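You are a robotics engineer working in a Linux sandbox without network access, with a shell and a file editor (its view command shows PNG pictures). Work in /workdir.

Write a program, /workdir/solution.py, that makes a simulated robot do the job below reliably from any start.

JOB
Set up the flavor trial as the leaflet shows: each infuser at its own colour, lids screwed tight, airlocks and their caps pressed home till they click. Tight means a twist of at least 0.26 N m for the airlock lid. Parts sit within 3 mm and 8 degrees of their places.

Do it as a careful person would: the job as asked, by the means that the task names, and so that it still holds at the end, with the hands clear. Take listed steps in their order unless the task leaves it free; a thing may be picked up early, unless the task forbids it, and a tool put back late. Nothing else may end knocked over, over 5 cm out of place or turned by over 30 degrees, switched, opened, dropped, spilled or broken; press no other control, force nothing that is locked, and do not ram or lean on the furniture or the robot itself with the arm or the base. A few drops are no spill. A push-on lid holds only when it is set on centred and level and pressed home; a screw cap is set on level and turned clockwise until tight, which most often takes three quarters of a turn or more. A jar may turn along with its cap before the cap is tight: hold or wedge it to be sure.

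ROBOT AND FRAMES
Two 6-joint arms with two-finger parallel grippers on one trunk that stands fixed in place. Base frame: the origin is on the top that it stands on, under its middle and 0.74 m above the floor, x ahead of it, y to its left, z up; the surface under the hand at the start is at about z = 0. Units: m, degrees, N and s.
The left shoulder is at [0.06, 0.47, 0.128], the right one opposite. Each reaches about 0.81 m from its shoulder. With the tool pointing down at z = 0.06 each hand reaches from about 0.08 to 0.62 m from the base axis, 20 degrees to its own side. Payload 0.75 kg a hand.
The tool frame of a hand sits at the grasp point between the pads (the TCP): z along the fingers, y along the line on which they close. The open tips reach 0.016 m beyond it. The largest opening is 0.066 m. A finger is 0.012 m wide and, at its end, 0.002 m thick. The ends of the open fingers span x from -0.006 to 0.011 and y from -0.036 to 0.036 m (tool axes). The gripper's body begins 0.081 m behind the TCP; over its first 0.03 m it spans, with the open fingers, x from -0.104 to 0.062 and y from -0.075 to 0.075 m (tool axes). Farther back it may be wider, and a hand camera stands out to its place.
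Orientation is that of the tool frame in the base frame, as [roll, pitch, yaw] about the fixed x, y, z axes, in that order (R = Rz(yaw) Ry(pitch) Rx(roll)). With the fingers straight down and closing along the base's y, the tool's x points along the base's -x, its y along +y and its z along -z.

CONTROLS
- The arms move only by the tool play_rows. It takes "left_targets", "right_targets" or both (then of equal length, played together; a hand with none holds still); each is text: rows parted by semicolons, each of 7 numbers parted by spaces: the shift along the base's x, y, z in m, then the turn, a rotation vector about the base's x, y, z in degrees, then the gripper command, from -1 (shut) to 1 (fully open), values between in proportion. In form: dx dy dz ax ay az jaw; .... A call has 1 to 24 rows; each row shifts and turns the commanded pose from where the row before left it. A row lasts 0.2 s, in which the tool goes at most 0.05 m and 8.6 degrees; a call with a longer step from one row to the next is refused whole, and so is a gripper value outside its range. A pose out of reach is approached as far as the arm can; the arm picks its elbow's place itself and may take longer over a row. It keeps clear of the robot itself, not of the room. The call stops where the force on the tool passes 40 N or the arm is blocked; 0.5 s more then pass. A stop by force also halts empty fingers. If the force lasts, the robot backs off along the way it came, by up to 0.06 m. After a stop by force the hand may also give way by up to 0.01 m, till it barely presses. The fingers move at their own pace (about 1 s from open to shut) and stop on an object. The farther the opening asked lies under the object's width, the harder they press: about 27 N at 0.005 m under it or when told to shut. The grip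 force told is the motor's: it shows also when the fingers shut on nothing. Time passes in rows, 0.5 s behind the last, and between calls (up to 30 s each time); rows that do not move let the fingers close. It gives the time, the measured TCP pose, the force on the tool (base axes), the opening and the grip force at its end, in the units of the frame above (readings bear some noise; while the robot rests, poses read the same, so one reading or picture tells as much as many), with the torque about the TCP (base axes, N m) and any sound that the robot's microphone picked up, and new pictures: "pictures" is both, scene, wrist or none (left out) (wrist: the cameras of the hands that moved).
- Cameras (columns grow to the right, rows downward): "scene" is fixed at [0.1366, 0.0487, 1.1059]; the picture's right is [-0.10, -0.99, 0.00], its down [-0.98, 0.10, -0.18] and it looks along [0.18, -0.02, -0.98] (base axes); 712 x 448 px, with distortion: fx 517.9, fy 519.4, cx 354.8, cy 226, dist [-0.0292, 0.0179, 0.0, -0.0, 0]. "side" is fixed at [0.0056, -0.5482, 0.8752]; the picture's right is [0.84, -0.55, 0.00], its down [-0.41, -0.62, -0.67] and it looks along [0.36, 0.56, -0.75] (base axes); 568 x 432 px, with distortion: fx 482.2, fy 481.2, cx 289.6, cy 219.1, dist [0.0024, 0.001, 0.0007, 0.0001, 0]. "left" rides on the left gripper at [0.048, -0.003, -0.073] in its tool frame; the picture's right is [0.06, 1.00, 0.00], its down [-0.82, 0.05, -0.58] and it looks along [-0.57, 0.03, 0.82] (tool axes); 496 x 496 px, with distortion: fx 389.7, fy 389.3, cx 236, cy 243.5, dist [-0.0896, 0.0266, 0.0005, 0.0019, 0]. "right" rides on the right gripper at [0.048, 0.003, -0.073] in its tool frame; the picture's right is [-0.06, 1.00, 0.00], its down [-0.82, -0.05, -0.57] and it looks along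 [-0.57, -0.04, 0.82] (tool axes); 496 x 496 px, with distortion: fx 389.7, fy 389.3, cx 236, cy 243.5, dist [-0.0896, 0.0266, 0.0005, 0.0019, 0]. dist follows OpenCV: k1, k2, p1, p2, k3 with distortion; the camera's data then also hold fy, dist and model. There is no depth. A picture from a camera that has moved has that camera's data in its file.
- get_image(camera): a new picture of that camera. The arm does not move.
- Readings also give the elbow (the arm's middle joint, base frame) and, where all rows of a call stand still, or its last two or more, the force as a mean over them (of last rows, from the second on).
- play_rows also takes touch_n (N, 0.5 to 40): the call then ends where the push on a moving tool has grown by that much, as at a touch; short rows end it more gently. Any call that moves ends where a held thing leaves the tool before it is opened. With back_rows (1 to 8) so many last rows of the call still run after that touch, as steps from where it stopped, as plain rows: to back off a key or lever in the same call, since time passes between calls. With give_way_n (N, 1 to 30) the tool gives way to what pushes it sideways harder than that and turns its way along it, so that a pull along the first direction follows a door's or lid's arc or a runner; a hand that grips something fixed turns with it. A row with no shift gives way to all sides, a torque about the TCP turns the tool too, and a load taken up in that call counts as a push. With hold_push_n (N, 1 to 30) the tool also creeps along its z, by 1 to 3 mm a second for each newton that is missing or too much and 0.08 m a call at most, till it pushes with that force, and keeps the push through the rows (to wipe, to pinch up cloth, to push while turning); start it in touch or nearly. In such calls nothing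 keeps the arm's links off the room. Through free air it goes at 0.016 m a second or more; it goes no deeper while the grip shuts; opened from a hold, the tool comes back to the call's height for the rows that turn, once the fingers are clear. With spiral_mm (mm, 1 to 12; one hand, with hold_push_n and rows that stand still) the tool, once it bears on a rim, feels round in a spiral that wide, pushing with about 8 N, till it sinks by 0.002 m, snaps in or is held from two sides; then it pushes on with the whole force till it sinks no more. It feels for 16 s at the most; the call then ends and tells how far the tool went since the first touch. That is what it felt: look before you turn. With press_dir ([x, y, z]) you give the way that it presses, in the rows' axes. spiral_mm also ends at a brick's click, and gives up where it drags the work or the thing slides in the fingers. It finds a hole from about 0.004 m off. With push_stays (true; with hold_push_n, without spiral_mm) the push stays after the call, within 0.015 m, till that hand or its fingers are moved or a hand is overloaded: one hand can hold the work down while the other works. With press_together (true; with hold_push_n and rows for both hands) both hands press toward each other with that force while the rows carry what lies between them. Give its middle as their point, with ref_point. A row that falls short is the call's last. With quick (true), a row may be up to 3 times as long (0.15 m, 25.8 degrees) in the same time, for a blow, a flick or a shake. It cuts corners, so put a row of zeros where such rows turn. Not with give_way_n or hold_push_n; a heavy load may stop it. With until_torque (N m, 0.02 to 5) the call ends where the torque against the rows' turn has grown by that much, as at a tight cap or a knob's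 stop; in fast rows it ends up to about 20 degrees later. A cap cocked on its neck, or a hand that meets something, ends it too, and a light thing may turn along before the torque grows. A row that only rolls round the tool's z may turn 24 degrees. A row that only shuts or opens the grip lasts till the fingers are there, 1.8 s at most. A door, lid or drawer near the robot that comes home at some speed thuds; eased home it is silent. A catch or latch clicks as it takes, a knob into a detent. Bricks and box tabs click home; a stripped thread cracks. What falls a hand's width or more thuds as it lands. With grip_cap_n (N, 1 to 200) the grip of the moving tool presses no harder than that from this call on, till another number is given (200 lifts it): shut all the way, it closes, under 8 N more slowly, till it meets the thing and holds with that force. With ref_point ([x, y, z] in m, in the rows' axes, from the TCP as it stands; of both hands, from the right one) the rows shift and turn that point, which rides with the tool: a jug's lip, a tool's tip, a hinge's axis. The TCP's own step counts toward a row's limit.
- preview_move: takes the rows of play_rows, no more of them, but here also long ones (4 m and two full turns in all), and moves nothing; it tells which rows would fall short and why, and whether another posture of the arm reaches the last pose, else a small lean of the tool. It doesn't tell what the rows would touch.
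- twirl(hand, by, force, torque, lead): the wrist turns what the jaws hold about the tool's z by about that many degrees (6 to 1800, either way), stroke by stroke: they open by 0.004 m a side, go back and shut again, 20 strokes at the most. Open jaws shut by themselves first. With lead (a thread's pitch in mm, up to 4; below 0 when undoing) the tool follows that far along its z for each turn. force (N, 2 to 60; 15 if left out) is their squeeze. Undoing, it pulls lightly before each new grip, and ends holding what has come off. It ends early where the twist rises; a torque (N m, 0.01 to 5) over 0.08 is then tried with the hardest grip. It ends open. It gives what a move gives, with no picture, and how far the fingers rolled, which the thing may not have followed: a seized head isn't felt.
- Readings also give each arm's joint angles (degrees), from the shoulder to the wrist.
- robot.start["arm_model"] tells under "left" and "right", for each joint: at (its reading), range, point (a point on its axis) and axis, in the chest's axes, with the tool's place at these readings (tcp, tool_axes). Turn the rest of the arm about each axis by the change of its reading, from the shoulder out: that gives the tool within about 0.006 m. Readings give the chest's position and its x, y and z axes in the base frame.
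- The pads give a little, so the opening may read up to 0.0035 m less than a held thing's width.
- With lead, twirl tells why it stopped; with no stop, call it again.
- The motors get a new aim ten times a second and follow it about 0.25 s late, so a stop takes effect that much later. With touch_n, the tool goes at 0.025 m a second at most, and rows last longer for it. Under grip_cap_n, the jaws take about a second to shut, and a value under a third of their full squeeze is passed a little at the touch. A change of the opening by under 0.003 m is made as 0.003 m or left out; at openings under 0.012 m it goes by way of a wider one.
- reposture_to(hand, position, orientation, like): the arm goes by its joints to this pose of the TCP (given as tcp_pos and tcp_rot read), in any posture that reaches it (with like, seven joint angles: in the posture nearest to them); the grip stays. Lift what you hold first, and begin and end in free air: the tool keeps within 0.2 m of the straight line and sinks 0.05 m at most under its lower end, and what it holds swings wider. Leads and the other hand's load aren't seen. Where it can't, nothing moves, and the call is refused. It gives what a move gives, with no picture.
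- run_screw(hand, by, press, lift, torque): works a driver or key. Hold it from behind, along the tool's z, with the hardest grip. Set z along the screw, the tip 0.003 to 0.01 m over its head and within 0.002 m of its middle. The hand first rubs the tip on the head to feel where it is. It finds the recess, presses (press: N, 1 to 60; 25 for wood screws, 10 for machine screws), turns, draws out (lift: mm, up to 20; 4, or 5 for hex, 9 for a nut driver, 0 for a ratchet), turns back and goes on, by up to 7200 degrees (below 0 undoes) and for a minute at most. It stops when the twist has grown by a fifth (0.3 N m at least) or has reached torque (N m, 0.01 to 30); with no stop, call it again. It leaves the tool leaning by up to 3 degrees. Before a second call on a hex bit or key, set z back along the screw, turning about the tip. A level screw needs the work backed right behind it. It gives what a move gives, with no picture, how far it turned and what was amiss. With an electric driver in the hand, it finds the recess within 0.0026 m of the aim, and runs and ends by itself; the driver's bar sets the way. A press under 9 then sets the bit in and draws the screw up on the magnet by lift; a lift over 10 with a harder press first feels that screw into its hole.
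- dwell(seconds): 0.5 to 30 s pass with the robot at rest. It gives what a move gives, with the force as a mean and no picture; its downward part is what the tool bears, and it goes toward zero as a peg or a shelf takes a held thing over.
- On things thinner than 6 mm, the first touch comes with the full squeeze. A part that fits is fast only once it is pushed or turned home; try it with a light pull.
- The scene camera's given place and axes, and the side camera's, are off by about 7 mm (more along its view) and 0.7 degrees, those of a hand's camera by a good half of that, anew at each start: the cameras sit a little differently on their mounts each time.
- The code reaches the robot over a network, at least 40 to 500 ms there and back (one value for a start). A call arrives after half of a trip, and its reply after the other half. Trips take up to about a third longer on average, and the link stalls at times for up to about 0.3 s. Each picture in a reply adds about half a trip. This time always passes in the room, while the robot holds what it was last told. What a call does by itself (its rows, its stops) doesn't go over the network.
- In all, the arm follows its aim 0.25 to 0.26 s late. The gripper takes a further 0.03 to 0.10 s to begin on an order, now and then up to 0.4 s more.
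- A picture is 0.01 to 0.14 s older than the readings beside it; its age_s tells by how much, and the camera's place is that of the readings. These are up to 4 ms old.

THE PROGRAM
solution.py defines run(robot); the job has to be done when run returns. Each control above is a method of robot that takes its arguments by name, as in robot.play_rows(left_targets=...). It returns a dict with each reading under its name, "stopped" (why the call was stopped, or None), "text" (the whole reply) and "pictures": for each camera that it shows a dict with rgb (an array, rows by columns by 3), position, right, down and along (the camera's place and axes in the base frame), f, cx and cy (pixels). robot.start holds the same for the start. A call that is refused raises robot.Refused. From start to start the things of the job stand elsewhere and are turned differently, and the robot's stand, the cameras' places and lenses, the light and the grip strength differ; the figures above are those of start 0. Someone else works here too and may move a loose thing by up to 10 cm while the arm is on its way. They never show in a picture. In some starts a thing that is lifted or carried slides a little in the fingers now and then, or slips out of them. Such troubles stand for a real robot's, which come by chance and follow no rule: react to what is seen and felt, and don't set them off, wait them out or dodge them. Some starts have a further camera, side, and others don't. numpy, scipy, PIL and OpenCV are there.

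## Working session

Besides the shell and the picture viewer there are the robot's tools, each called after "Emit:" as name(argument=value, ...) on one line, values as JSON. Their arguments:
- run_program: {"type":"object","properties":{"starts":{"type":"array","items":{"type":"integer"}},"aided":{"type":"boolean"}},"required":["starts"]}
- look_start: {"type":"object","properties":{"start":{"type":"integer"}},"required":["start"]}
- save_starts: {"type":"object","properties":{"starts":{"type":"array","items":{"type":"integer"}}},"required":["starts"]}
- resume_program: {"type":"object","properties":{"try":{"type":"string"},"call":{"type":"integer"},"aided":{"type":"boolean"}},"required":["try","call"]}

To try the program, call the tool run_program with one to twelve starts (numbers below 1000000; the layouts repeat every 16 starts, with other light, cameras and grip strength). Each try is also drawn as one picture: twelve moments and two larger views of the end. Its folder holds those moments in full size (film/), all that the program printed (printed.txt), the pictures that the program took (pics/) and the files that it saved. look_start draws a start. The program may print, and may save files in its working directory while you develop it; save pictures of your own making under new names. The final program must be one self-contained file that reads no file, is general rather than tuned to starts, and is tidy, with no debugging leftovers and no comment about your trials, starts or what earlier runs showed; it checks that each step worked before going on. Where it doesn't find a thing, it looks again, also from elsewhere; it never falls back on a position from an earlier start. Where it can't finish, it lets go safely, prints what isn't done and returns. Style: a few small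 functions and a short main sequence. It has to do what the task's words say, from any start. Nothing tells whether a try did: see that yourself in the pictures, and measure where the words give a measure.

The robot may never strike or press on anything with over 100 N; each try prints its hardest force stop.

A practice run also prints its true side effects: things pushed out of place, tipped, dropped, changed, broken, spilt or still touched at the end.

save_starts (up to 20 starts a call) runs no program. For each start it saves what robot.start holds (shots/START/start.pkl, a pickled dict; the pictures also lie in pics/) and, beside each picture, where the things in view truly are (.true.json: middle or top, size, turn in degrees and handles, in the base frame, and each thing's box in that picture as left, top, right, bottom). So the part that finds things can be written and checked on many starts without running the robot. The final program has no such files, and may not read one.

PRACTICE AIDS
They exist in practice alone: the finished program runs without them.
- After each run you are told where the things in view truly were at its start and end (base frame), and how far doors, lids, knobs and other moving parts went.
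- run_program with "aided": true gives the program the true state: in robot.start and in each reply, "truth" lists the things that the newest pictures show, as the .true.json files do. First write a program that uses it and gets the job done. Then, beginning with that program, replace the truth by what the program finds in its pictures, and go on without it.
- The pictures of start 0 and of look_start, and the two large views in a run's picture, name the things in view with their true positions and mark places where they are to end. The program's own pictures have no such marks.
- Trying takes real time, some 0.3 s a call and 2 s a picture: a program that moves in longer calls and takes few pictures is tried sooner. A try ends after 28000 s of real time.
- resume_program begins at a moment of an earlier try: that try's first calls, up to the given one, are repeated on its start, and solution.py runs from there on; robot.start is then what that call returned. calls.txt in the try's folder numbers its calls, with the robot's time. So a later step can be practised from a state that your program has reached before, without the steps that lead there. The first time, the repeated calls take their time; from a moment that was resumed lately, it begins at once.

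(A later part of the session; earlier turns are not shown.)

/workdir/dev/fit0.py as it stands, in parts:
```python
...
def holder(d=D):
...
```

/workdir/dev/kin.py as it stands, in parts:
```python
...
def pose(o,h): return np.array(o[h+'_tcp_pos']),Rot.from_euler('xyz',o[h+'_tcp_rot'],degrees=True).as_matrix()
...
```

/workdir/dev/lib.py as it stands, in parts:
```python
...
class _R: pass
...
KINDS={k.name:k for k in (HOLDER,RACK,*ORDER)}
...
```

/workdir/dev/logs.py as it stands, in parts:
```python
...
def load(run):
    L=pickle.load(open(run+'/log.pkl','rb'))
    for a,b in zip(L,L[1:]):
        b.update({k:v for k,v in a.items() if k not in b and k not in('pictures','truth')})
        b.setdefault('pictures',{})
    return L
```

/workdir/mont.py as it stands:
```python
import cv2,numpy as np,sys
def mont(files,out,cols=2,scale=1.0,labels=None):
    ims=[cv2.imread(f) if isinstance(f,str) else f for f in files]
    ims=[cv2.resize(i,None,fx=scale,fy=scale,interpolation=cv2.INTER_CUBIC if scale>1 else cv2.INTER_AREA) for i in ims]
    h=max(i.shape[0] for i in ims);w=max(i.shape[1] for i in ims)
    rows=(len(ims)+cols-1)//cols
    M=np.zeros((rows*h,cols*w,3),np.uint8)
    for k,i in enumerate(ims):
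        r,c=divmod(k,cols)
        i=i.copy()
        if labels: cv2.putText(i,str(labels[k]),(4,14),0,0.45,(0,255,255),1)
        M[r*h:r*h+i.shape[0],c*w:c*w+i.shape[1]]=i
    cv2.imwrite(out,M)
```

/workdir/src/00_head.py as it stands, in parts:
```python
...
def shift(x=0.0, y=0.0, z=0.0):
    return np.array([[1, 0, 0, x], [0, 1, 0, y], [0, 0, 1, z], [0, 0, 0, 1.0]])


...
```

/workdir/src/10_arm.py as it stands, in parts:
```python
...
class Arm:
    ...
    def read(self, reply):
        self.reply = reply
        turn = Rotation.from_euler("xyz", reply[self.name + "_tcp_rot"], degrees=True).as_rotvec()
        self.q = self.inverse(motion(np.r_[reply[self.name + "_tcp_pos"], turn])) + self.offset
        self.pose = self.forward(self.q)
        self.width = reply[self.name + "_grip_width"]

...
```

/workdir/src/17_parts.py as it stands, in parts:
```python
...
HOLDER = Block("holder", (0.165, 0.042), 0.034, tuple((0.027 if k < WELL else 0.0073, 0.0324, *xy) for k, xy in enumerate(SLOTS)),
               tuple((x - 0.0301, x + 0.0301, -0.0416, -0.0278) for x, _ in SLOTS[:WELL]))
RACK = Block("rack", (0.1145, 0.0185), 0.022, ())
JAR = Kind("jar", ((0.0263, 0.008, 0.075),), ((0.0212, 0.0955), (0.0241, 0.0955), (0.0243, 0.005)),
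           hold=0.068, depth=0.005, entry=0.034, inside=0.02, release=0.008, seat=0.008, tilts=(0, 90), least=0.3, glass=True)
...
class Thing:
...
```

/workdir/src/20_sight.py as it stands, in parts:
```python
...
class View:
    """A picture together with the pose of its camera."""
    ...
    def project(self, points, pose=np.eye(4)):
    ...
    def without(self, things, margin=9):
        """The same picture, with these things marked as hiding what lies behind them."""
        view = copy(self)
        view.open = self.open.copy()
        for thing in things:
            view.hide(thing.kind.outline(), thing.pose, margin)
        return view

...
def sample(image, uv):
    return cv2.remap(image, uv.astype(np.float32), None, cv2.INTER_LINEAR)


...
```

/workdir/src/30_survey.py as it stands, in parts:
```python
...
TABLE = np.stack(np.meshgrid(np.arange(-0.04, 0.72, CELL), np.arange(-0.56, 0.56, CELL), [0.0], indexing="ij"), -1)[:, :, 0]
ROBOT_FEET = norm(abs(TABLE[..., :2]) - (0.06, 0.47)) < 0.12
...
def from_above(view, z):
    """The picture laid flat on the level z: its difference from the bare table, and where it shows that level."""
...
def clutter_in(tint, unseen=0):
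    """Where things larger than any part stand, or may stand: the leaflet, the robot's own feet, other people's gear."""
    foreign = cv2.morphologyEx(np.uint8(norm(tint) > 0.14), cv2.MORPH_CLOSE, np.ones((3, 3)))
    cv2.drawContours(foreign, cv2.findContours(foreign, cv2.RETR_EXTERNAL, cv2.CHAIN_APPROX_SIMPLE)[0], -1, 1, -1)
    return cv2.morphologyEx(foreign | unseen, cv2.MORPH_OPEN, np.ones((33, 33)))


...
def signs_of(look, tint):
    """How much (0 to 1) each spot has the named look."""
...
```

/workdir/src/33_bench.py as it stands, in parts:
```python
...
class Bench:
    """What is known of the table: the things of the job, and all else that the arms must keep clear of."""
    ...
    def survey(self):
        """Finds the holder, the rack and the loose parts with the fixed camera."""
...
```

View /workdir/v/b.png

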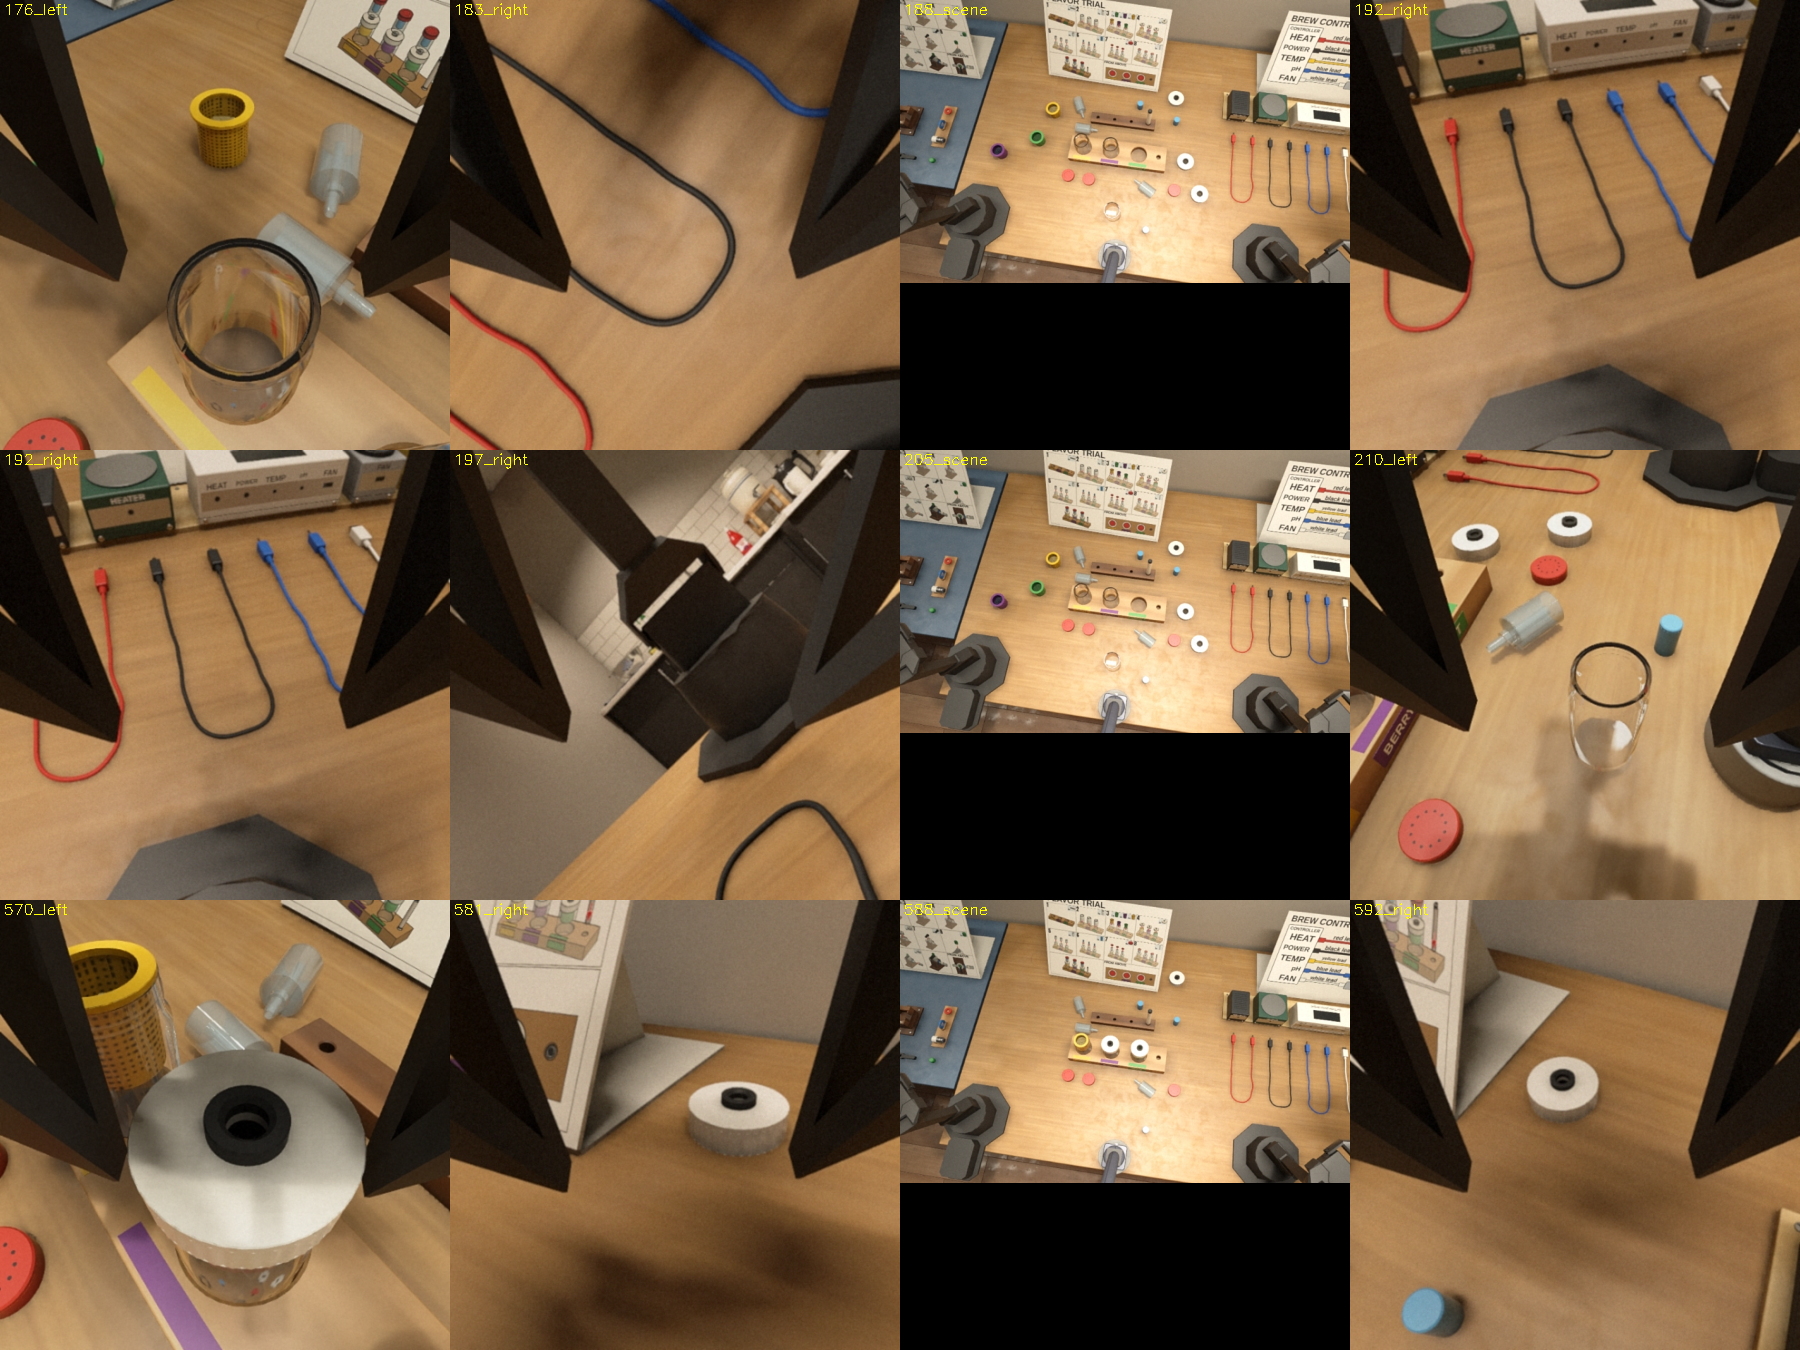

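View /workdir/v/a.png

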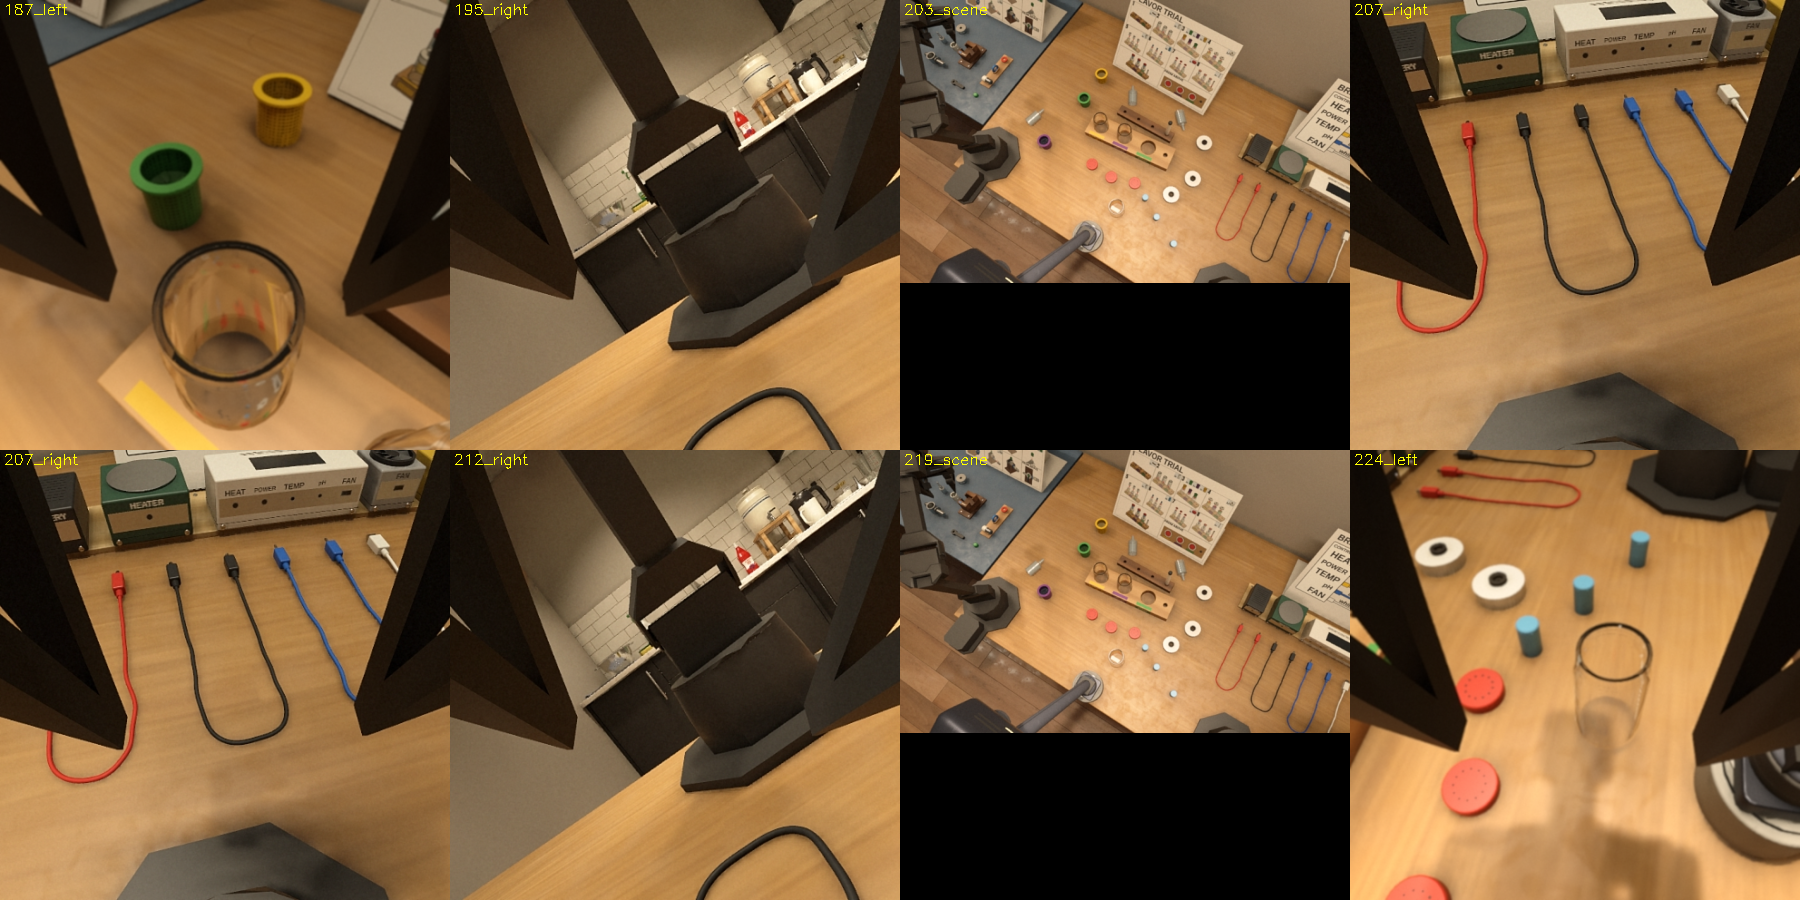

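```bash
cd /workdir && cat src/30_survey.py
```

```text
# ---------------------------------------------------------------- finding things on the table

CELL = 0.002
TABLE = np.stack(np.meshgrid(np.arange(-0.04, 0.72, CELL), np.arange(-0.56, 0.56, CELL), [0.0], indexing="ij"), -1)[:, :, 0]
ROBOT_FEET = norm(abs(TABLE[..., :2]) - (0.06, 0.47)) < 0.12
HUES = {"red": (0.3, -0.18, -0.04), "red in glare": (0.08, -0.17, 0.01), "purple": (0.05, -0.6, -0.2), "yellow": (0, 0.35, -0.04),
        "green": (-0.5, 0.12, -0.15), "blue": (-0.35, -0.35, 0), "white": (-0.17, -0.24, 0.05), "brown": (0, -0.1, -0.1)}


def colour_of(rgb):
    """Red over green, green over blue and brightness, as logarithms: differences of these ignore exposure and cast."""
    r, g, b = np.moveaxis(np.log(np.float32(rgb) + 8), -1, 0)
    return np.stack([r - g, g - b, 0.35 * (r + g + b) / 3], -1)


def from_above(view, z):
    """The picture laid flat on the level z: its difference from the bare table, and where it shows that level."""
    uv = view.project(TABLE, shift(z=z))
    colour, seen = colour_of(sample(view.rgb, uv)), sample(view.open, uv) > 0
    middle = seen & (norm(TABLE - [0.3, 0, 0]) < 0.4)
    wood = np.median(colour[middle], 0) if middle.any() else 0
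    for tolerance in (0.14, 0.07, 0.05):
        bare = np.float32(seen & (norm((colour - wood) * [1, 1, 0.6]) < tolerance))[..., None] + np.full(3, 1e-4, np.float32)
        wood = cv2.blur(bare * np.where(bare > 0.5, colour, wood), (61, 61)) / cv2.blur(bare, (61, 61))
    return (colour - wood) * seen[..., None], seen


def clutter_in(tint, unseen=0):
    """Where things larger than any part stand, or may stand: the leaflet, the robot's own feet, other people's gear."""
    foreign = cv2.morphologyEx(np.uint8(norm(tint) > 0.14), cv2.MORPH_CLOSE, np.ones((3, 3)))
    cv2.drawContours(foreign, cv2.findContours(foreign, cv2.RETR_EXTERNAL, cv2.CHAIN_APPROX_SIMPLE)[0], -1, 1, -1)
    return cv2.morphologyEx(foreign | unseen, cv2.MORPH_OPEN, np.ones((33, 33)))


def hues_of(look):
    return np.array([hue for name, hue in HUES.items() if name.startswith(look)])


def signs_of(look, tint):
    """How much (0 to 1) each spot has the named look."""
    if look == "thin line":
        dark, bright = (cv2.morphologyEx(tint[..., 2], way, np.ones((5, 5))) for way in (cv2.MORPH_BLACKHAT, cv2.MORPH_TOPHAT))
        return (np.maximum(dark, bright) / 0.06 - 0.3).clip(0, 1)
    if look == "glass":
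        return (norm(tint) / 0.05 - 0.5).clip(0, 1)
    if look == "edges":
        return (norm(cv2.morphologyEx(tint, cv2.MORPH_GRADIENT, np.ones((2, 2)))) / 0.06 - 0.4).clip(0, 1)
    hues = hues_of(look)
    return (((unit(tint) @ unit(hues).T - 0.75) / 0.15).clip(0, 1) * ((norm(tint)[..., None] / norm(hues) - 0.3) / 0.25).clip(0, 1)).max(-1)


def band(inner, outer):
    return lambda x, y: (np.hypot(x, y) >= inner) & (np.hypot(x, y) < outer)


def oblong(half_length, half_width):
    return lambda x, y: (abs(x) < half_length) & (abs(y) < half_width)


# For each kind: the level at which it shows best, its shape there, and the turns in degrees that it may have.
FOOTPRINTS = {
    HOLDER: (0.034, lambda x, y: cKDTree(HOLDER.edges()[:, :2]).query(np.stack([x, y], -1))[0] < 0.0035, range(0, 360, 4)),
    RACK: (0.02, oblong(*RACK.half), range(0, 180, 3)),
    LID: (0.015, band(0.011, 0.028), [0]),
    CAP: (0.009, band(0, 0.021), [0]),
    INFUSER: (0.04, band(0.012, 0.024), [0]),
    BODY: (0.018, lambda x, y: (abs(x) < 0.039) & (abs(y) < np.where(x > -0.016, 0.018, 0.005)), range(0, 360, 10)),
    BELL: (0.022, band(0, 0.0115), [0]),
    JAR: (0.095, band(0.021, 0.0255), [0])}


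def spot(view, thing, fallen=False, before=None, doubt=0):
    """Where on the table a picture looks most like the thing, and how much.

    What an earlier picture (before) showed too is left out. Each place counts less by the doubt about it.
    """
    kind = thing.kind
    level, inside, turns = (kind.radius, oblong(kind.height / 2, kind.radius), range(0, 180, 6)) if fallen else FOOTPRINTS[kind]
    tint, seen = from_above(view, level)
    if before:
        tint -= from_above(before, level)[0] * seen[..., None]
    blind = cv2.dilate(clutter_in(tint), np.ones((5, 5))) | ~seen | ROBOT_FEET
    signs = np.float32(signs_of("glass" if fallen and kind.glass else thing.look, tint) * (1 - blind))
    n = int(np.hypot(max(kind.half[0], kind.height / 2), 0.04) / CELL) + 6
    grid = CELL * np.stack(np.meshgrid(np.arange(-n, n + 1), np.arange(-n, n + 1), [0], indexing="ij"), -1)[:, :, 0]
    best = -np.inf, None
    for turn in DEG * np.array(turns):
        shape = inside(*np.moveaxis(apply(spin(-turn), grid), -1, 0)[:2]).astype(np.float32)
        rim = cv2.dilate(shape, np.ones((9, 9))) - cv2.dilate(shape, np.ones((3, 3)))
        score = (cv2.filter2D(signs, -1, shape / shape.sum(), borderType=cv2.BORDER_CONSTANT)
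                 - cv2.filter2D(np.maximum(signs, blind / np.float32(2)), -1, rim / rim.sum()) - doubt)
        if score.max() > best[0]:
            best = score.max(), shift(*TABLE.reshape(-1, 3)[score.argmax()]) @ spin(turn)
    return best[0], resting(kind, best[1], 90) if fallen or kind is BODY else best[1]


def has_colour(view, part):
    """Whether a close picture shows the part's own colour within its outline, against what lies round it. Glass has none."""
    outline, near, far = (view.without([part], margin).open for margin in (1, 7, 31))
    if part.kind.glass or not (near > far).any():
        return True
    tint = np.median(colour_of(view.rgb[view.open > outline]), 0) - np.median(colour_of(view.rgb[near > far]), 0)
    own, white = (max(unit(hues_of(look)[:, :2]) @ tint[:2]) for look in (part.look, "white"))
    return signs_of(part.look, tint) > 0 and (own >= white or own > 0.5)


def tag_tints(view, holder):
    """How the tag of each pocket differs in colour from the holder's wood: not at all where one of them is out of sight."""
    points = [(x + along, y, HOLDER.height) for y in (-0.0347, 0.0365) for x, _ in SLOTS[:WELL] for along in np.linspace(-0.02, 0.02, 11)]
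    uv = view.project(points, holder).reshape(2 * WELL, -1, 2)
    tags, wood = np.median(colour_of(sample(view.rgb, uv)), 1).reshape(2, WELL, 3)
    return (tags - wood)[:, :2] * sample(view.open, uv).reshape(2, WELL, -1).all((0, 2))[:, None]


def flavours_of(tints):
    """The colours, pocket by pocket, that agree best with the tints of the tags."""
    return max(permutations(FLAVOURS), key=lambda names: sum(tint @ unit(hues_of(name)[0, :2]) for tint, name in zip(tints, names)))
```

```bash
cd /workdir && cat dev/lib.py; wc -l dev/g*.py; ls dev/surv | head -5; ls dev/surv | wc -l; cat dev/g7.py; cat runs/075_start336/pics/192_right.json; sed -n 1,200p src/20_sight.py
```

```text
import glob,pickle,json,sys
exec(''.join(open(f).read() for f in sorted(glob.glob('/workdir/src/*.py'))))
np.set_printoptions(suppress=True, precision=1, linewidth=220)
def load_fits(run):
    d=sorted(glob.glob(f'/workdir/runs/{run}*'))[0]; F=pickle.load(open(d+'/fits.pkl','rb'))
    for f in F: f['dir']=d
    return F
def view_of(f):
    p=pickle.load(open('%s/ov/%04d.pic'%(f['dir'],f['n']),'rb')); p['rgb']=cv2.imdecode(p['rgb'],1)
    v=View(p,f['cam']); v.open=cv2.imdecode(f['open'],0); return v
def draw(v,edges_for,pose,col=(0,255,0),im=None):
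    im=v.rgb[...,::-1].copy() if im is None else im
    uv,_,seen=v.lay(edges_for((inv(pose)@v.pose)[:3,3]),pose)
    for p,s in zip(uv,seen):
        if abs(p).max()<5000: cv2.circle(im,(int(round(p[0])),int(round(p[1]))),1,col if s else (128,128,128),-1)
    return im
class _R: pass
def bench_at(run, call):
    d=sorted(glob.glob(f'/workdir/runs/{run}*'))[0]; st=pickle.load(open(f'{d}/st/{call}.pkl','rb'))
    r=_R(); r.start=pickle.load(open('/workdir/shots/0/start.pkl','rb')); b=Bench(r)
    for a,x in zip(b.arms,st['arms']): vars(a).update(x,robot=r)
    vars(b).update(st['bench'],robot=r); b.clutter=b.clutter.astype(np.float32)
    for t,x in zip([b.holder,b.rack,*b.parts],st['things']): vars(t).update(x)
    return b
def pic_of(run,n):
    d=sorted(glob.glob(f'/workdir/runs/{run}*'))[0]; p=pickle.load(open('%s/ov/%04d.pic'%(d,n),'rb')); p['rgb']=cv2.imdecode(p['rgb'],1); return p
def load_drops(run='039'):
    D=[]
    for f in sorted(glob.glob(f'/workdir/runs/{run}_start*/drops.pkl')):
        for d in pickle.load(open(f,'rb')): d['s']=int(f.split('start')[1].split('/')[0]); D.append(d)
    return D
def kept(p):
    v=View(dict(p,rgb=cv2.imdecode(p['rgb'],1)),p['cam']); v.open=cv2.imdecode(p['open'],0); return v
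KINDS={k.name:k for k in (HOLDER,RACK,*ORDER)}
sys.path.insert(0,'/workdir')
from mont import mont
def crop(im,c,r): c=np.array(c).astype(int)+400; return cv2.copyMakeBorder(im,400,400,400,400,0)[c[1]-r:c[1]+r,c[0]-r:c[0]+r].copy()
   21 dev/g1.py
   22 dev/g10.py
   15 dev/g2.py
   29 dev/g3.py
   25 dev/g4.py
    9 dev/g5.py
   19 dev/g6.py
   23 dev/g7.py
   43 dev/g8.py
   17 dev/g9.py
  223 total
old_100.pkl
old_103.pkl
old_104.pkl
old_105.pkl
old_106.pkl
209
exec(open('/workdir/dev/lib.py').read())
import os
O,L=pickle.load(open('/workdir/dev/overviews.pkl','rb'))
P=np.array([t['centre'][:2] for l in L.values() for t in l if 'holder' not in t['name']]); print(P.min(0),P.max(0))
run='062_start274'; calls=sorted(int(f[:-4]) for f in os.listdir(f'/workdir/runs/{run}/st'))
b=bench_at(run,calls[0]); start=pickle.load(open('/workdir/shots/0/start.pkl','rb'))
def travel(arm,pose): arm.pose=pose; arm.width=WIDEST
b.travel=travel
for a in b.arms: a.view=(lambda a=a: Arm.view(a,start['pictures'][a.name]))
def cover(points):
    c=0
    for x,y in points:
        v=b.glance(np.array([x,y,0])); s=sample(v.open,v.project(TABLE,shift(z=.02)))>0
        s&=norm(TABLE-v.pose[:3,3])<.6
        c=c+cv2.erode(np.uint8(s),np.ones((17,17)))
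    return c
ims=[]
for pts in (list(product((0.25,0.45),(0,0.27,-0.27))), list(product((0.15,0.3,0.45),(0,0.27,-0.27))), list(product((0.17,0.42),(0.1,-0.1,0.3,-0.3))), list(product((0.15,0.3,0.45),(0.1,-0.1,0.3,-0.3)))):
    c=cover(pts); ij=((P-TABLE[0,0,:2])/CELL).astype(int); print(len(pts),(c[ij[:,0],ij[:,1]]>0).mean())
    im=np.dstack([np.uint8(np.minimum(c,3)*80)]*3)
    for i,j in ij: cv2.circle(im,(int(j),int(i)),2,(0,0,255),-1)
    ims.append(im[::-1,::-1])
cv2.imwrite('v/a.png',np.vstack([np.hstack(ims[:2]),np.hstack(ims[2:])]))
{"position": [0.1198, -0.475, 0.2675], "right": [0.325, 0.945, 0.037], "down": [0.7935, -0.2937, 0.533], "along": [0.5146, -0.1438, -0.8453], "f": 389.7, "cx": 236.0, "cy": 243.5, "fy": 389.3, "dist": [-0.0896, 0.0266, 0.0005, 0.0019, 0], "model": "radial", "age_s": 0.044}# ---------------------------------------------------------------- pictures

class View:
    """A picture together with the pose of its camera."""

    def __init__(self, picture, pose=None):
        self.rgb, self.picture = picture["rgb"], picture
        axes = Rotation.from_matrix(np.array([picture[k] for k in ("right", "down", "along")]).T).as_rotvec()
        self.pose = motion(np.r_[picture["position"], axes]) if pose is None else pose
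        self.open = np.pad(np.ones(np.subtract(self.rgb.shape[:2], 8), np.uint8), 4)
        self.tone = cv2.GaussianBlur(np.log(self.rgb.astype(np.float32) + 40), (0, 0), 1.0)
        gx, gy = (cv2.Sobel(self.tone, -1, k, 1 - k) / 8 for k in (1, 0))
        xx, xy, yy = (gx * gx).sum(2), (gx * gy).sum(2), (gy * gy).sum(2)
        self.faint = max(2.5 * np.sqrt(np.median(xx + yy)), 0.01)
        level = self.faint**2 + 0.5 * (xx + yy + cv2.dilate(xx + yy, np.ones((3, 3))))
        self.grain, self.blurred = np.dstack([(xx - yy) / level, 2 * xy / level]).astype(np.float32), {}

    def project(self, points, pose=np.eye(4)):
        p, (k1, k2, p1, p2, k3) = self.picture, self.picture["dist"]
        c = apply((inv(self.pose) @ pose).astype(np.float32), np.asarray(points, np.float32))
        x, y = (c[..., k] / np.maximum(c[..., 2], 1e-3) for k in (0, 1))
        r = np.minimum(x * x + y * y, 1.5)
        gain = 1 + r * (k1 + r * (k2 + r * k3))
        return np.stack([p["f"] * (x * gain + 2 * p1 * x * y + p2 * (r + 2 * x * x)) + p["cx"],
                         p["fy"] * (y * gain + 2 * p2 * x * y + p1 * (r + 2 * y * y)) + p["cy"]], -1)

    def without(self, things, margin=9):
        """The same picture, with these things marked as hiding what lies behind them."""
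        view = copy(self)
        view.open = self.open.copy()
        for thing in things:
            view.hide(thing.kind.outline(), thing.pose, margin)
        return view

    def distance_to(self, thing):
        return norm((thing.middle() - self.pose)[:3, 3])

    def hide(self, points, pose, margin=9):
        if apply(inv(self.pose) @ pose, points)[:, 2].min() < 0.01:
            return
        hull = cv2.convexHull(self.project(points, pose).clip(-3000, 3000).astype(np.int32))
        cv2.fillConvexPoly(self.open, hull, 0)
        cv2.polylines(self.open, [hull], True, 0, margin)

    def lay(self, edges, pose):
        """Where edges fall in the picture, their normals there, and which of them are in open sight."""
        uv = self.project(edges[:, :3], pose)
        along = unit(self.project(edges[:, :3] + MM * edges[:, 3:], pose) - uv)
        return uv, along[:, ::-1] * [1, -1], sample(self.open, uv[None])[0] > 0

    def nearest_edge(self, uv, normal, reach):
        """How far along each normal the next edge in the picture lies, and how clear it is (0 to 1)."""
        steps = np.arange(-reach - 1, reach + 1.1, 0.5)
        profile = sample(self.tone, uv[:, None] + normal[:, None] * steps[:, None])
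        slope, steps = norm(profile[:, 2:] - profile[:, :-2]), steps[2:-2]
        before, here, after = slope[:, :-2], slope[:, 1:-1], slope[:, 2:]
        clear = here**2 / (here**2 + self.faint**2) * (here >= np.maximum(before, after))
        at = np.arange(len(uv)), (clear * np.exp(-(steps / reach)**2)).argmax(1)
        fine = 0.25 * (after - before)[at] / np.maximum((2 * here - before - after)[at], 1e-6)
        return steps[at[1]] + fine.clip(-0.5, 0.5), clear[at]

    def agreement(self, uv, normal, blur):
        """How well the picture's edges run along those at uv."""
        if blur not in self.blurred:
            self.blurred[blur] = cv2.GaussianBlur(self.grain, (0, 0), blur) * np.float32(max(1, blur / 1.2))
        double = np.c_[normal[:, 0]**2 - normal[:, 1]**2, 2 * normal[:, 0] * normal[:, 1]].astype(np.float32)
        return np.einsum("knc,nc->kn", sample(self.blurred[blur], uv), double) * sample(self.open, uv)


def sample(image, uv):
    return cv2.remap(image, uv.astype(np.float32), None, cv2.INTER_LINEAR)


@dataclass
class Fit:
    pose: np.ndarray
    match: float
    seen: float
    points: int
    information: np.ndarray
    pivot: np.ndarray

    def evidence(self, chance):
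        """How much speaks for the fit beyond a match by chance: a fair measure between shapes with many edges and with few."""
        return (self.match - chance) * self.points


def fit(view, edges_for, pose, sigma, pivot=np.zeros(3), draws=4000):
    """Moves a shape, within about sigma of its pose, till its edges lie on those of the picture."""
    def placed(x):
        return pose @ motion(x * sigma, pivot)

    def laid(x):
        edges = edges_for((inv(placed(x)) @ view.pose)[:3, 3])
        return edges[:, :3], *view.lay(edges, placed(x))

    rng, x = np.random.default_rng(0), np.zeros(6)
    points, uv, normal, seen = laid(x)
    pixels = np.median(norm(view.project(points, placed(np.eye(6))) - uv), 1) + 1e-6
    cloud = np.vstack([x, rng.uniform(-2.5, 2.5, (draws, 6))])
    for blur in np.geomspace(np.clip(np.sort(pixels)[-2] / 8, 1.5, 5), 1.0, 5) if draws else ():
        score = view.agreement(view.project(points, placed(cloud)), normal, blur).mean(1) - 0.004 * (cloud**2).sum(1)
        best = cloud[np.argsort(-score)[:30]]
        cloud = np.vstack([best, np.repeat(best, 30, 0) + rng.normal(size=(900, 6)) * np.minimum(blur / pixels, 0.6)])
        x = best[0]
        points, uv, normal, seen = laid(x)
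    for reach in (5, 4, 3, 2, 2):
        off, clear = view.nearest_edge(uv, normal, reach)
        slopes = ((view.project(points, placed(x + 0.05 * np.eye(6))) - uv) * normal).sum(2).T / 0.05
        step = np.zeros(6)
        for _ in range(4):
            weight = 0.5 * seen * clear / (1 + (3 * (off - slopes @ step) / reach)**2)
            information = slopes.T @ (slopes * weight[:, None])
            step = np.linalg.solve(information + np.eye(6), slopes.T @ (weight * off) - x)
        x = x + step
        points, uv, normal, seen = laid(x)
    match = view.agreement(uv[None], normal, 0.6).sum() / max(seen.sum(), 12)
    return Fit(placed(x), match, seen.mean(), seen.sum(), information / np.outer(sigma, sigma), shift(*-pivot))
```

```bash
cd /workdir && cat dev/g3.py dev/g4.py; python3 - <<'E'
import pickle,glob
f=sorted(glob.glob('/workdir/dev/surv/*.pkl'))
print([x.split('/')[-1][:-4] for x in f][::12])
d=pickle.load(open(f[0],'rb')); print(type(d), d.keys() if isinstance(d,dict) else [type(x) for x in d])
E
ls runs/075_start336/pics | grep png | sed -n 1,45p | tr '\n' ' '; echo;  ls runs/075_start340/pics | grep png | sed -n 1,45p | tr '\n' ' '; cat dev/g1.py dev/g2.py
```

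```text
exec(open('/workdir/dev/lib.py').read())
import os
cv2.setNumThreads(1)
def tint_of(view, kind, pose):
    hull = cv2.convexHull(view.project(kind.outline(), pose).clip(-3000,3000).astype(np.int32))
    inside = cv2.fillConvexPoly(np.zeros_like(view.open), hull, 1)
    around = cv2.dilate(inside, np.ones((31, 31))) - cv2.dilate(inside, np.ones((7, 7)))
    a,b=(view.rgb[(m & view.open) > 0] for m in (inside, around))
    if len(a)<5 or len(b)<5: return None
    return colour_of(a), np.median(colour_of(b),0)
out=[]
for d in sorted(glob.glob('/workdir/runs/*_start*')):
    if int(d.split('/')[-1][:3])<46 or not os.path.exists(d+'/fits.pkl'): continue
    try: F=pickle.load(open(d+'/fits.pkl','rb'))
    except Exception as e: continue
    for i,f in enumerate(F):
        if f['who'] not in ('inspect',) or f['kind'] not in KINDS: continue
        if i+1<len(F) and F[i+1]['n']==f['n'] and F[i+1]['who'] in('inspect','<genexpr>'): continue
        k=KINDS[f['kind']]
        if f['match']<0.36: continue
        f['dir']=d
        v=view_of(f); t=tint_of(v,k,f['pose'])
        if t is None: continue
        c=apply(f['pose'],[0,0,k.height/2]); tr=f['truth']
        err=norm(c-tr['centre']) if tr else np.nan
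        px=t[0]-t[1]
        out.append(dict(d=d.split('/')[-1],n=f['n'],kind=k.name,match=f['match'],err=err,name=tr and tr['name'],px=px[np.random.default_rng(0).integers(len(px),size=400)],tilt=np.arccos(f['pose'][2,2])/DEG,pose=f['pose'],c=c))
pickle.dump(out,open('/workdir/dev/insp.pkl','wb'))
print(len(out))
exec(open('/workdir/dev/lib.py').read())
np.set_printoptions(precision=2)
O,L=pickle.load(open('/workdir/dev/overviews.pkl','rb'))
tag=sys.argv[1]
R={s:pickle.load(open(f'/workdir/dev/surv/{tag}_{s}.pkl','rb')) for s in O}
def mid(k,p): return apply(p,[0,0,KINDS[k].height/2])[:2]
def off(s):
    h=[t for t in L[s%16] if 'holder' in t['name']][0]; return np.array(h['centre'][:2])-R[s]['holder'][:2,3]
bad=0
for lay in range(16):
    S=[s for s in R if s%16==lay]
    P={}
    for s in S:
        for k,look,lk,p in R[s]['parts']: P.setdefault((k,look),[]).append((s,lk,mid(k,p)+off(s)))
    for key,items in P.items():
        X=np.array([i[2] for i in items])
        for s,lk,c in items:
            support=(norm(X-c)<.025).sum()
            if support<len(S)*.5: print('layout',lay,'start',s,key,'likeness %.2f'%lk,c,'support',support,'of',len(S)); bad+=1
print(bad)
from collections import Counter
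print(Counter(R[s]['tags'] for s in R))
for k in KINDS:
    lk=[p[2] for s in R for p in R[s]['parts'] if p[0]==k]
    if lk: print(k,np.percentile(lk,[0,1,5,25,50]))
['old_100', 'old_123', 'old_139', 'old_154', 'old_172', 'old_187', 'old_202', 'old_214', 'old_238', 'old_256', 'old_272', 'old_301', 'old_313', 'old_324', 'old_335', 'old_53', 'old_77', 'old_94']
<class 'dict'> dict_keys(['holder', 'rack', 'tags', 'parts'])
000_left.png 000_right.png 000_scene.png 000_side.png 007_scene.png 011_left.png 015_left.png 019_left.png 023_left.png 027_left.png 031_left.png 035_left.png 044_right.png 048_right.png 052_right.png 056_right.png 060_right.png 064_right.png 068_right.png 073_scene.png 078_left.png 084_right.png 092_left.png 095_left.png 099_left.png 1001_left.png 1011_left.png 1015_left.png 1018_left.png 1033_left.png 1038_left.png 1043_left.png 104_scene.png 1054_left.png 1058_left.png 1061_left.png 107_right.png 1081_right.png 1087_right.png 1092_right.png 1102_right.png 1106_right.png 1110_right.png 1123_right.png 1128_right.png 
000_left.png 000_right.png 000_scene.png 000_side.png 007_scene.png 011_left.png 015_left.png 019_left.png 022_left.png 027_left.png 031_left.png 035_left.png 044_right.png 048_right.png 052_right.png 056_right.png 060_right.png 064_right.png 068_right.png 073_scene.png 078_left.png 084_right.png 090_left.png 098_right.png 1001_right.png 1007_right.png 1019_right.png 1023_right.png 1030_left.png 1033_left.png 1039_left.png 1047_left.png 1051_left.png 1054_left.png 105_left.png 1070_left.png 1075_left.png 1080_left.png 1089_left.png 1093_left.png 1096_left.png 109_scene.png 1113_right.png 1119_right.png 1125_right.png # collect first overview of each start, and the truth of each layout
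import glob,json,os,pickle,numpy as np
def truth(s):
    T=[]
    for f in glob.glob(f'/workdir/shots/{s}/pics/*.true.json'):
        for t in json.load(open(f))['things']:
            if not any(t['name']==u['name'] and np.linalg.norm(np.subtract(t['centre'],u['centre']))<.005 for u in T): T.append(t)
    return T
O={}
for d in sorted(glob.glob('/workdir/runs/*_start*')):
    s=int(d.split('start')[1]); 
    if int(d.split('/')[-1][:3])<37: continue
    P=sorted(glob.glob(d+'/pics/*_scene.json'),key=lambda f:int(f.split('/')[-1].split('_')[0]))
    P=[p for p in P if 0<int(p.split('/')[-1].split('_')[0])<20]
    if P: O[s]=P[0][:-5]
print(len(O))
L={k:truth(k) for k in range(16)}
for k in L: print(k,len(L[k]),sorted(t['name'].split()[-1][:4] for t in L[k]))
a=truth(328)
print([(t['name'],min(np.linalg.norm(np.subtract(t['centre'],u['centre'])) for u in L[8] if u['name']==t['name'])) for t in a])
pickle.dump((O,L),open('/workdir/dev/overviews.pkl','wb'))
exec(open('/workdir/dev/lib.py').read())
import time,os
cv2.setNumThreads(1)
O,L=pickle.load(open('/workdir/dev/overviews.pkl','rb'))
def pic(f):
    p=json.load(open(f+'.json')); p['rgb']=cv2.imread(f+'.png')[...,::-1].copy(); return p
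r=_R(); r.start=pickle.load(open('/workdir/shots/0/start.pkl','rb'))
for s in sorted(O)[::-1][int(sys.argv[1])::2]:
    out=f'/workdir/dev/surv/{sys.argv[2]}_{s}.pkl'
    if os.path.exists(out): continue
    t=time.time()
    b=Bench(r); v=View(pic(O[s])); b.overview=lambda: v
    b.survey()
    pickle.dump(dict(holder=b.holder.pose,rack=b.rack.pose,tags=b.tags,parts=[(p.kind.name,p.look,p.likeness,p.pose) for p in b.parts if p.pose is not None]),open(out,'wb'))
    print(s,time.time()-t,flush=True)
```

```bash
cd /workdir && cat > dev/h1.py <<'E'
exec(open('/workdir/dev/lib.py').read())
np.set_printoptions(precision=3)
def pic(f):
    p=json.load(open(f+'.json')); p['rgb']=cv2.imread(f+'.png')[...,::-1].copy(); return p
r=_R(); r.start=pickle.load(open('/workdir/shots/0/start.pkl','rb'))
ims=[]
for s in (336,340):
    b=Bench(r); v=View(pic(f'/workdir/runs/075_start{s}/pics/073_scene')); b.overview=lambda: v
    b.survey()
    for p in b.parts:
        if p.pose is not None and (p.kind is JAR or p.likeness<.55): print(s,p.kind.name,p.look,'%.2f'%p.likeness,p.pose[:3,3])
    tint,seen=from_above(v,0.095)
    ims.append(np.hstack([sample(v.rgb,v.project(TABLE,shift(z=.095)))[...,::-1],np.dstack([np.uint8(255*signs_of('thin line',tint))]*3)])[::-1,::-1])
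cv2.imwrite('v/b.png',cv2.resize(np.vstack(ims),None,fx=1.5,fy=1.5))
E
timeout 200 python3 dev/h1.py; for s in 336 340; do ls runs/075_start$s/pics | grep png | sort -n | sed -n 20,34p | tr '\n' ' '; echo; done
```

```text
336 jar thin line 0.91 [0.396 0.428 0.   ]
336 jar thin line 0.89 [0.502 0.414 0.   ]
336 jar thin line 0.32 [ 0.25 -0.49  0.  ]
340 jar thin line 0.81 [0.298 0.29  0.   ]
340 jar thin line 0.78 [0.13  0.118 0.   ]
340 jar thin line 0.30 [ 0.24  -0.498  0.   ]
073_scene.png 078_left.png 084_right.png 092_left.png 095_left.png 099_left.png 104_scene.png 107_right.png 113_left.png 119_left.png 124_left.png 142_left.png 146_left.png 150_left.png 153_left.png 
073_scene.png 078_left.png 084_right.png 090_left.png 098_right.png 105_left.png 109_scene.png 112_right.png 119_left.png 125_left.png 131_left.png 148_left.png 152_left.png 156_left.png 161_left.png 
```

View /workdir/v/b.png

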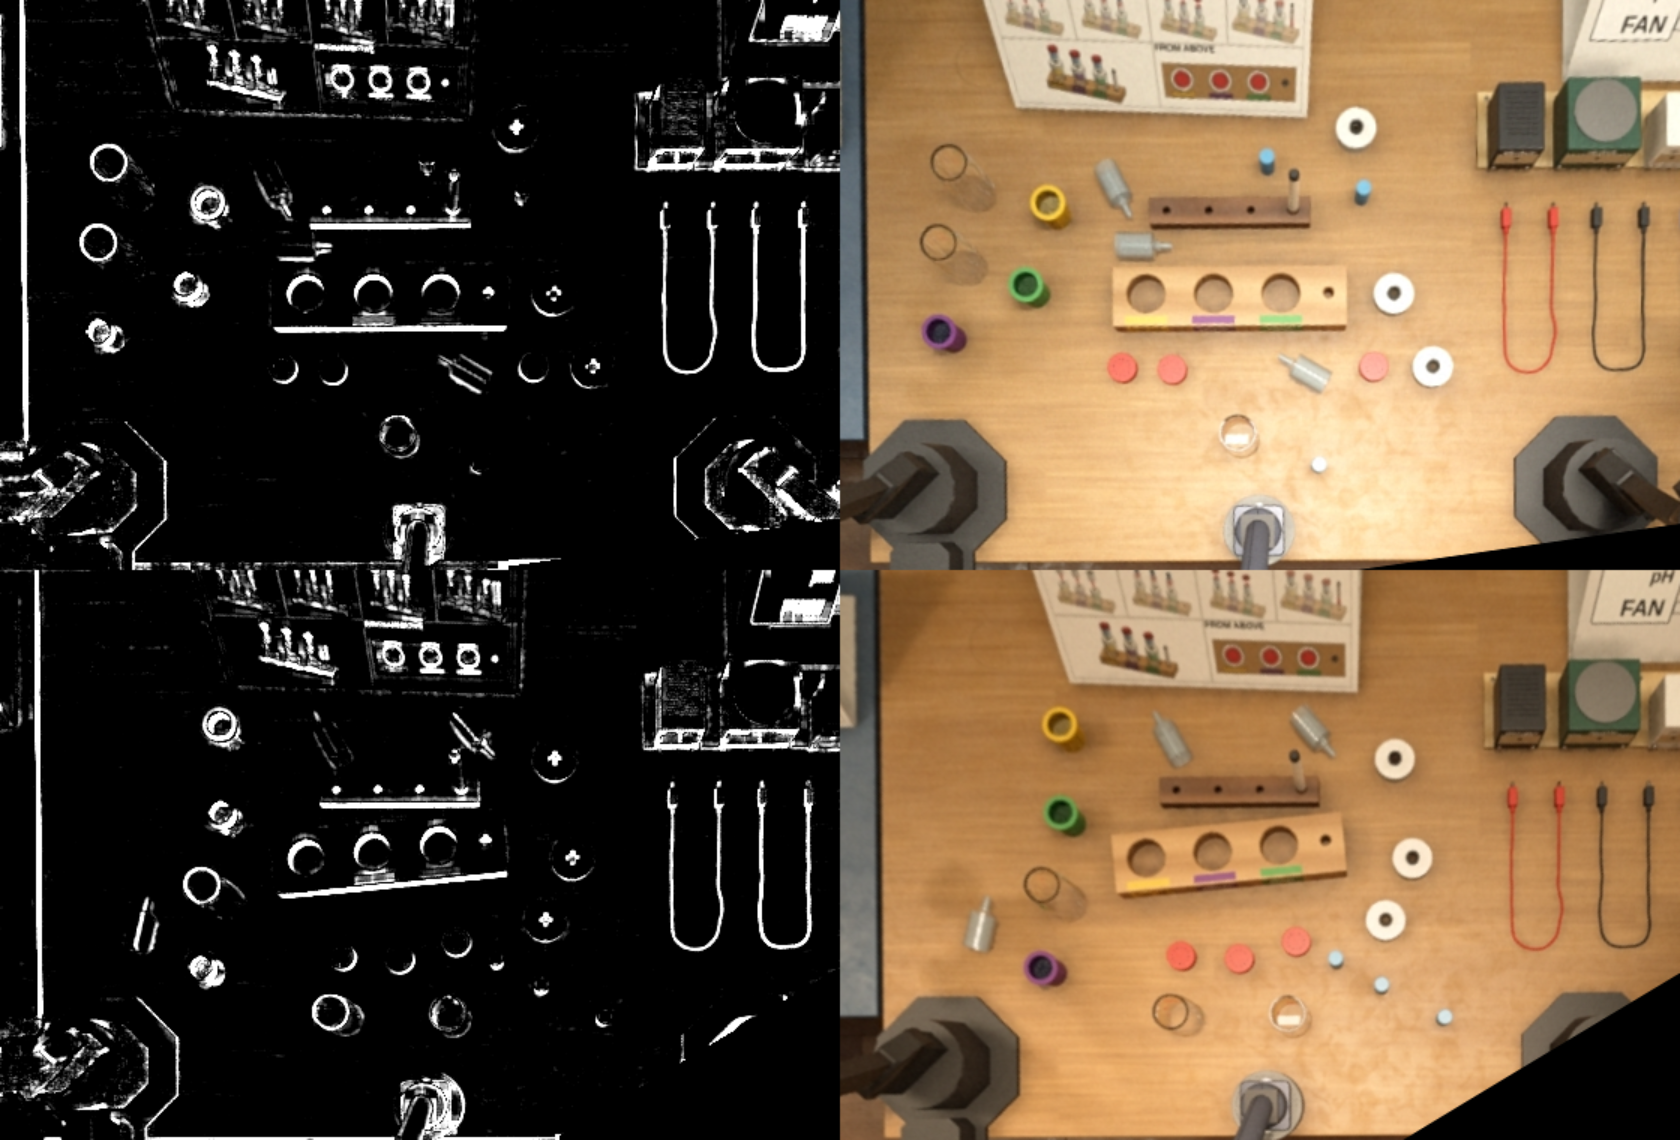

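```bash
cd /workdir && cat > dev/h2.py <<'E'
exec(open('/workdir/dev/lib.py').read())
import os,time
cv2.setNumThreads(1)
O,L=pickle.load(open('/workdir/dev/overviews.pkl','rb'))
def pic(f):
    p=json.load(open(f+'.json')); p['rgb']=cv2.imread(f+'.png')[...,::-1].copy(); return p
r=_R(); r.start=pickle.load(open('/workdir/shots/0/start.pkl','rb'))
for s in range(336,348):
    P=sorted(glob.glob(f'/workdir/runs/075_start{s}/pics/*_scene.json'),key=lambda f:int(f.split('/')[-1].split('_')[0]))
    O[s]=P[1][:-5]
pickle.dump((O,L),open('/workdir/dev/overviews2.pkl','wb'))
os.makedirs('/workdir/dev/jarmaps',exist_ok=True)
for s in sorted(O)[::-1][int(sys.argv[1])::2]:
    v=View(pic(O[s])); f=f'/workdir/dev/surv/old_{s}.pkl'
    if not os.path.exists(f):
        b=Bench(r); b.overview=lambda: v; b.survey()
        pickle.dump(dict(holder=b.holder.pose,rack=b.rack.pose,tags=b.tags,parts=[(p.kind.name,p.look,p.likeness,p.pose) for p in b.parts if p.pose is not None]),open(f,'wb'))
    R=pickle.load(open(f,'rb'))
    view=v.without([Thing(HOLDER,'',R['holder']),Thing(RACK,'',R['rack'])],3).without([Thing(KINDS[k],'',p) for k,_,_,p in R['parts'] if k!='jar'],2)
    tint,seen=from_above(view,0.095)
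    blind=cv2.dilate(clutter_in(tint),np.ones((5,5)))|~seen|ROBOT_FEET
    np.savez_compressed(f'/workdir/dev/jarmaps/{s}.npz',signs=np.float16(signs_of('thin line',tint)*(1-blind)),blind=blind)
E
(timeout 500 python3 dev/h2.py 0 & timeout 500 python3 dev/h2.py 1; wait); ls dev/jarmaps | wc -l
```

```text
221
```

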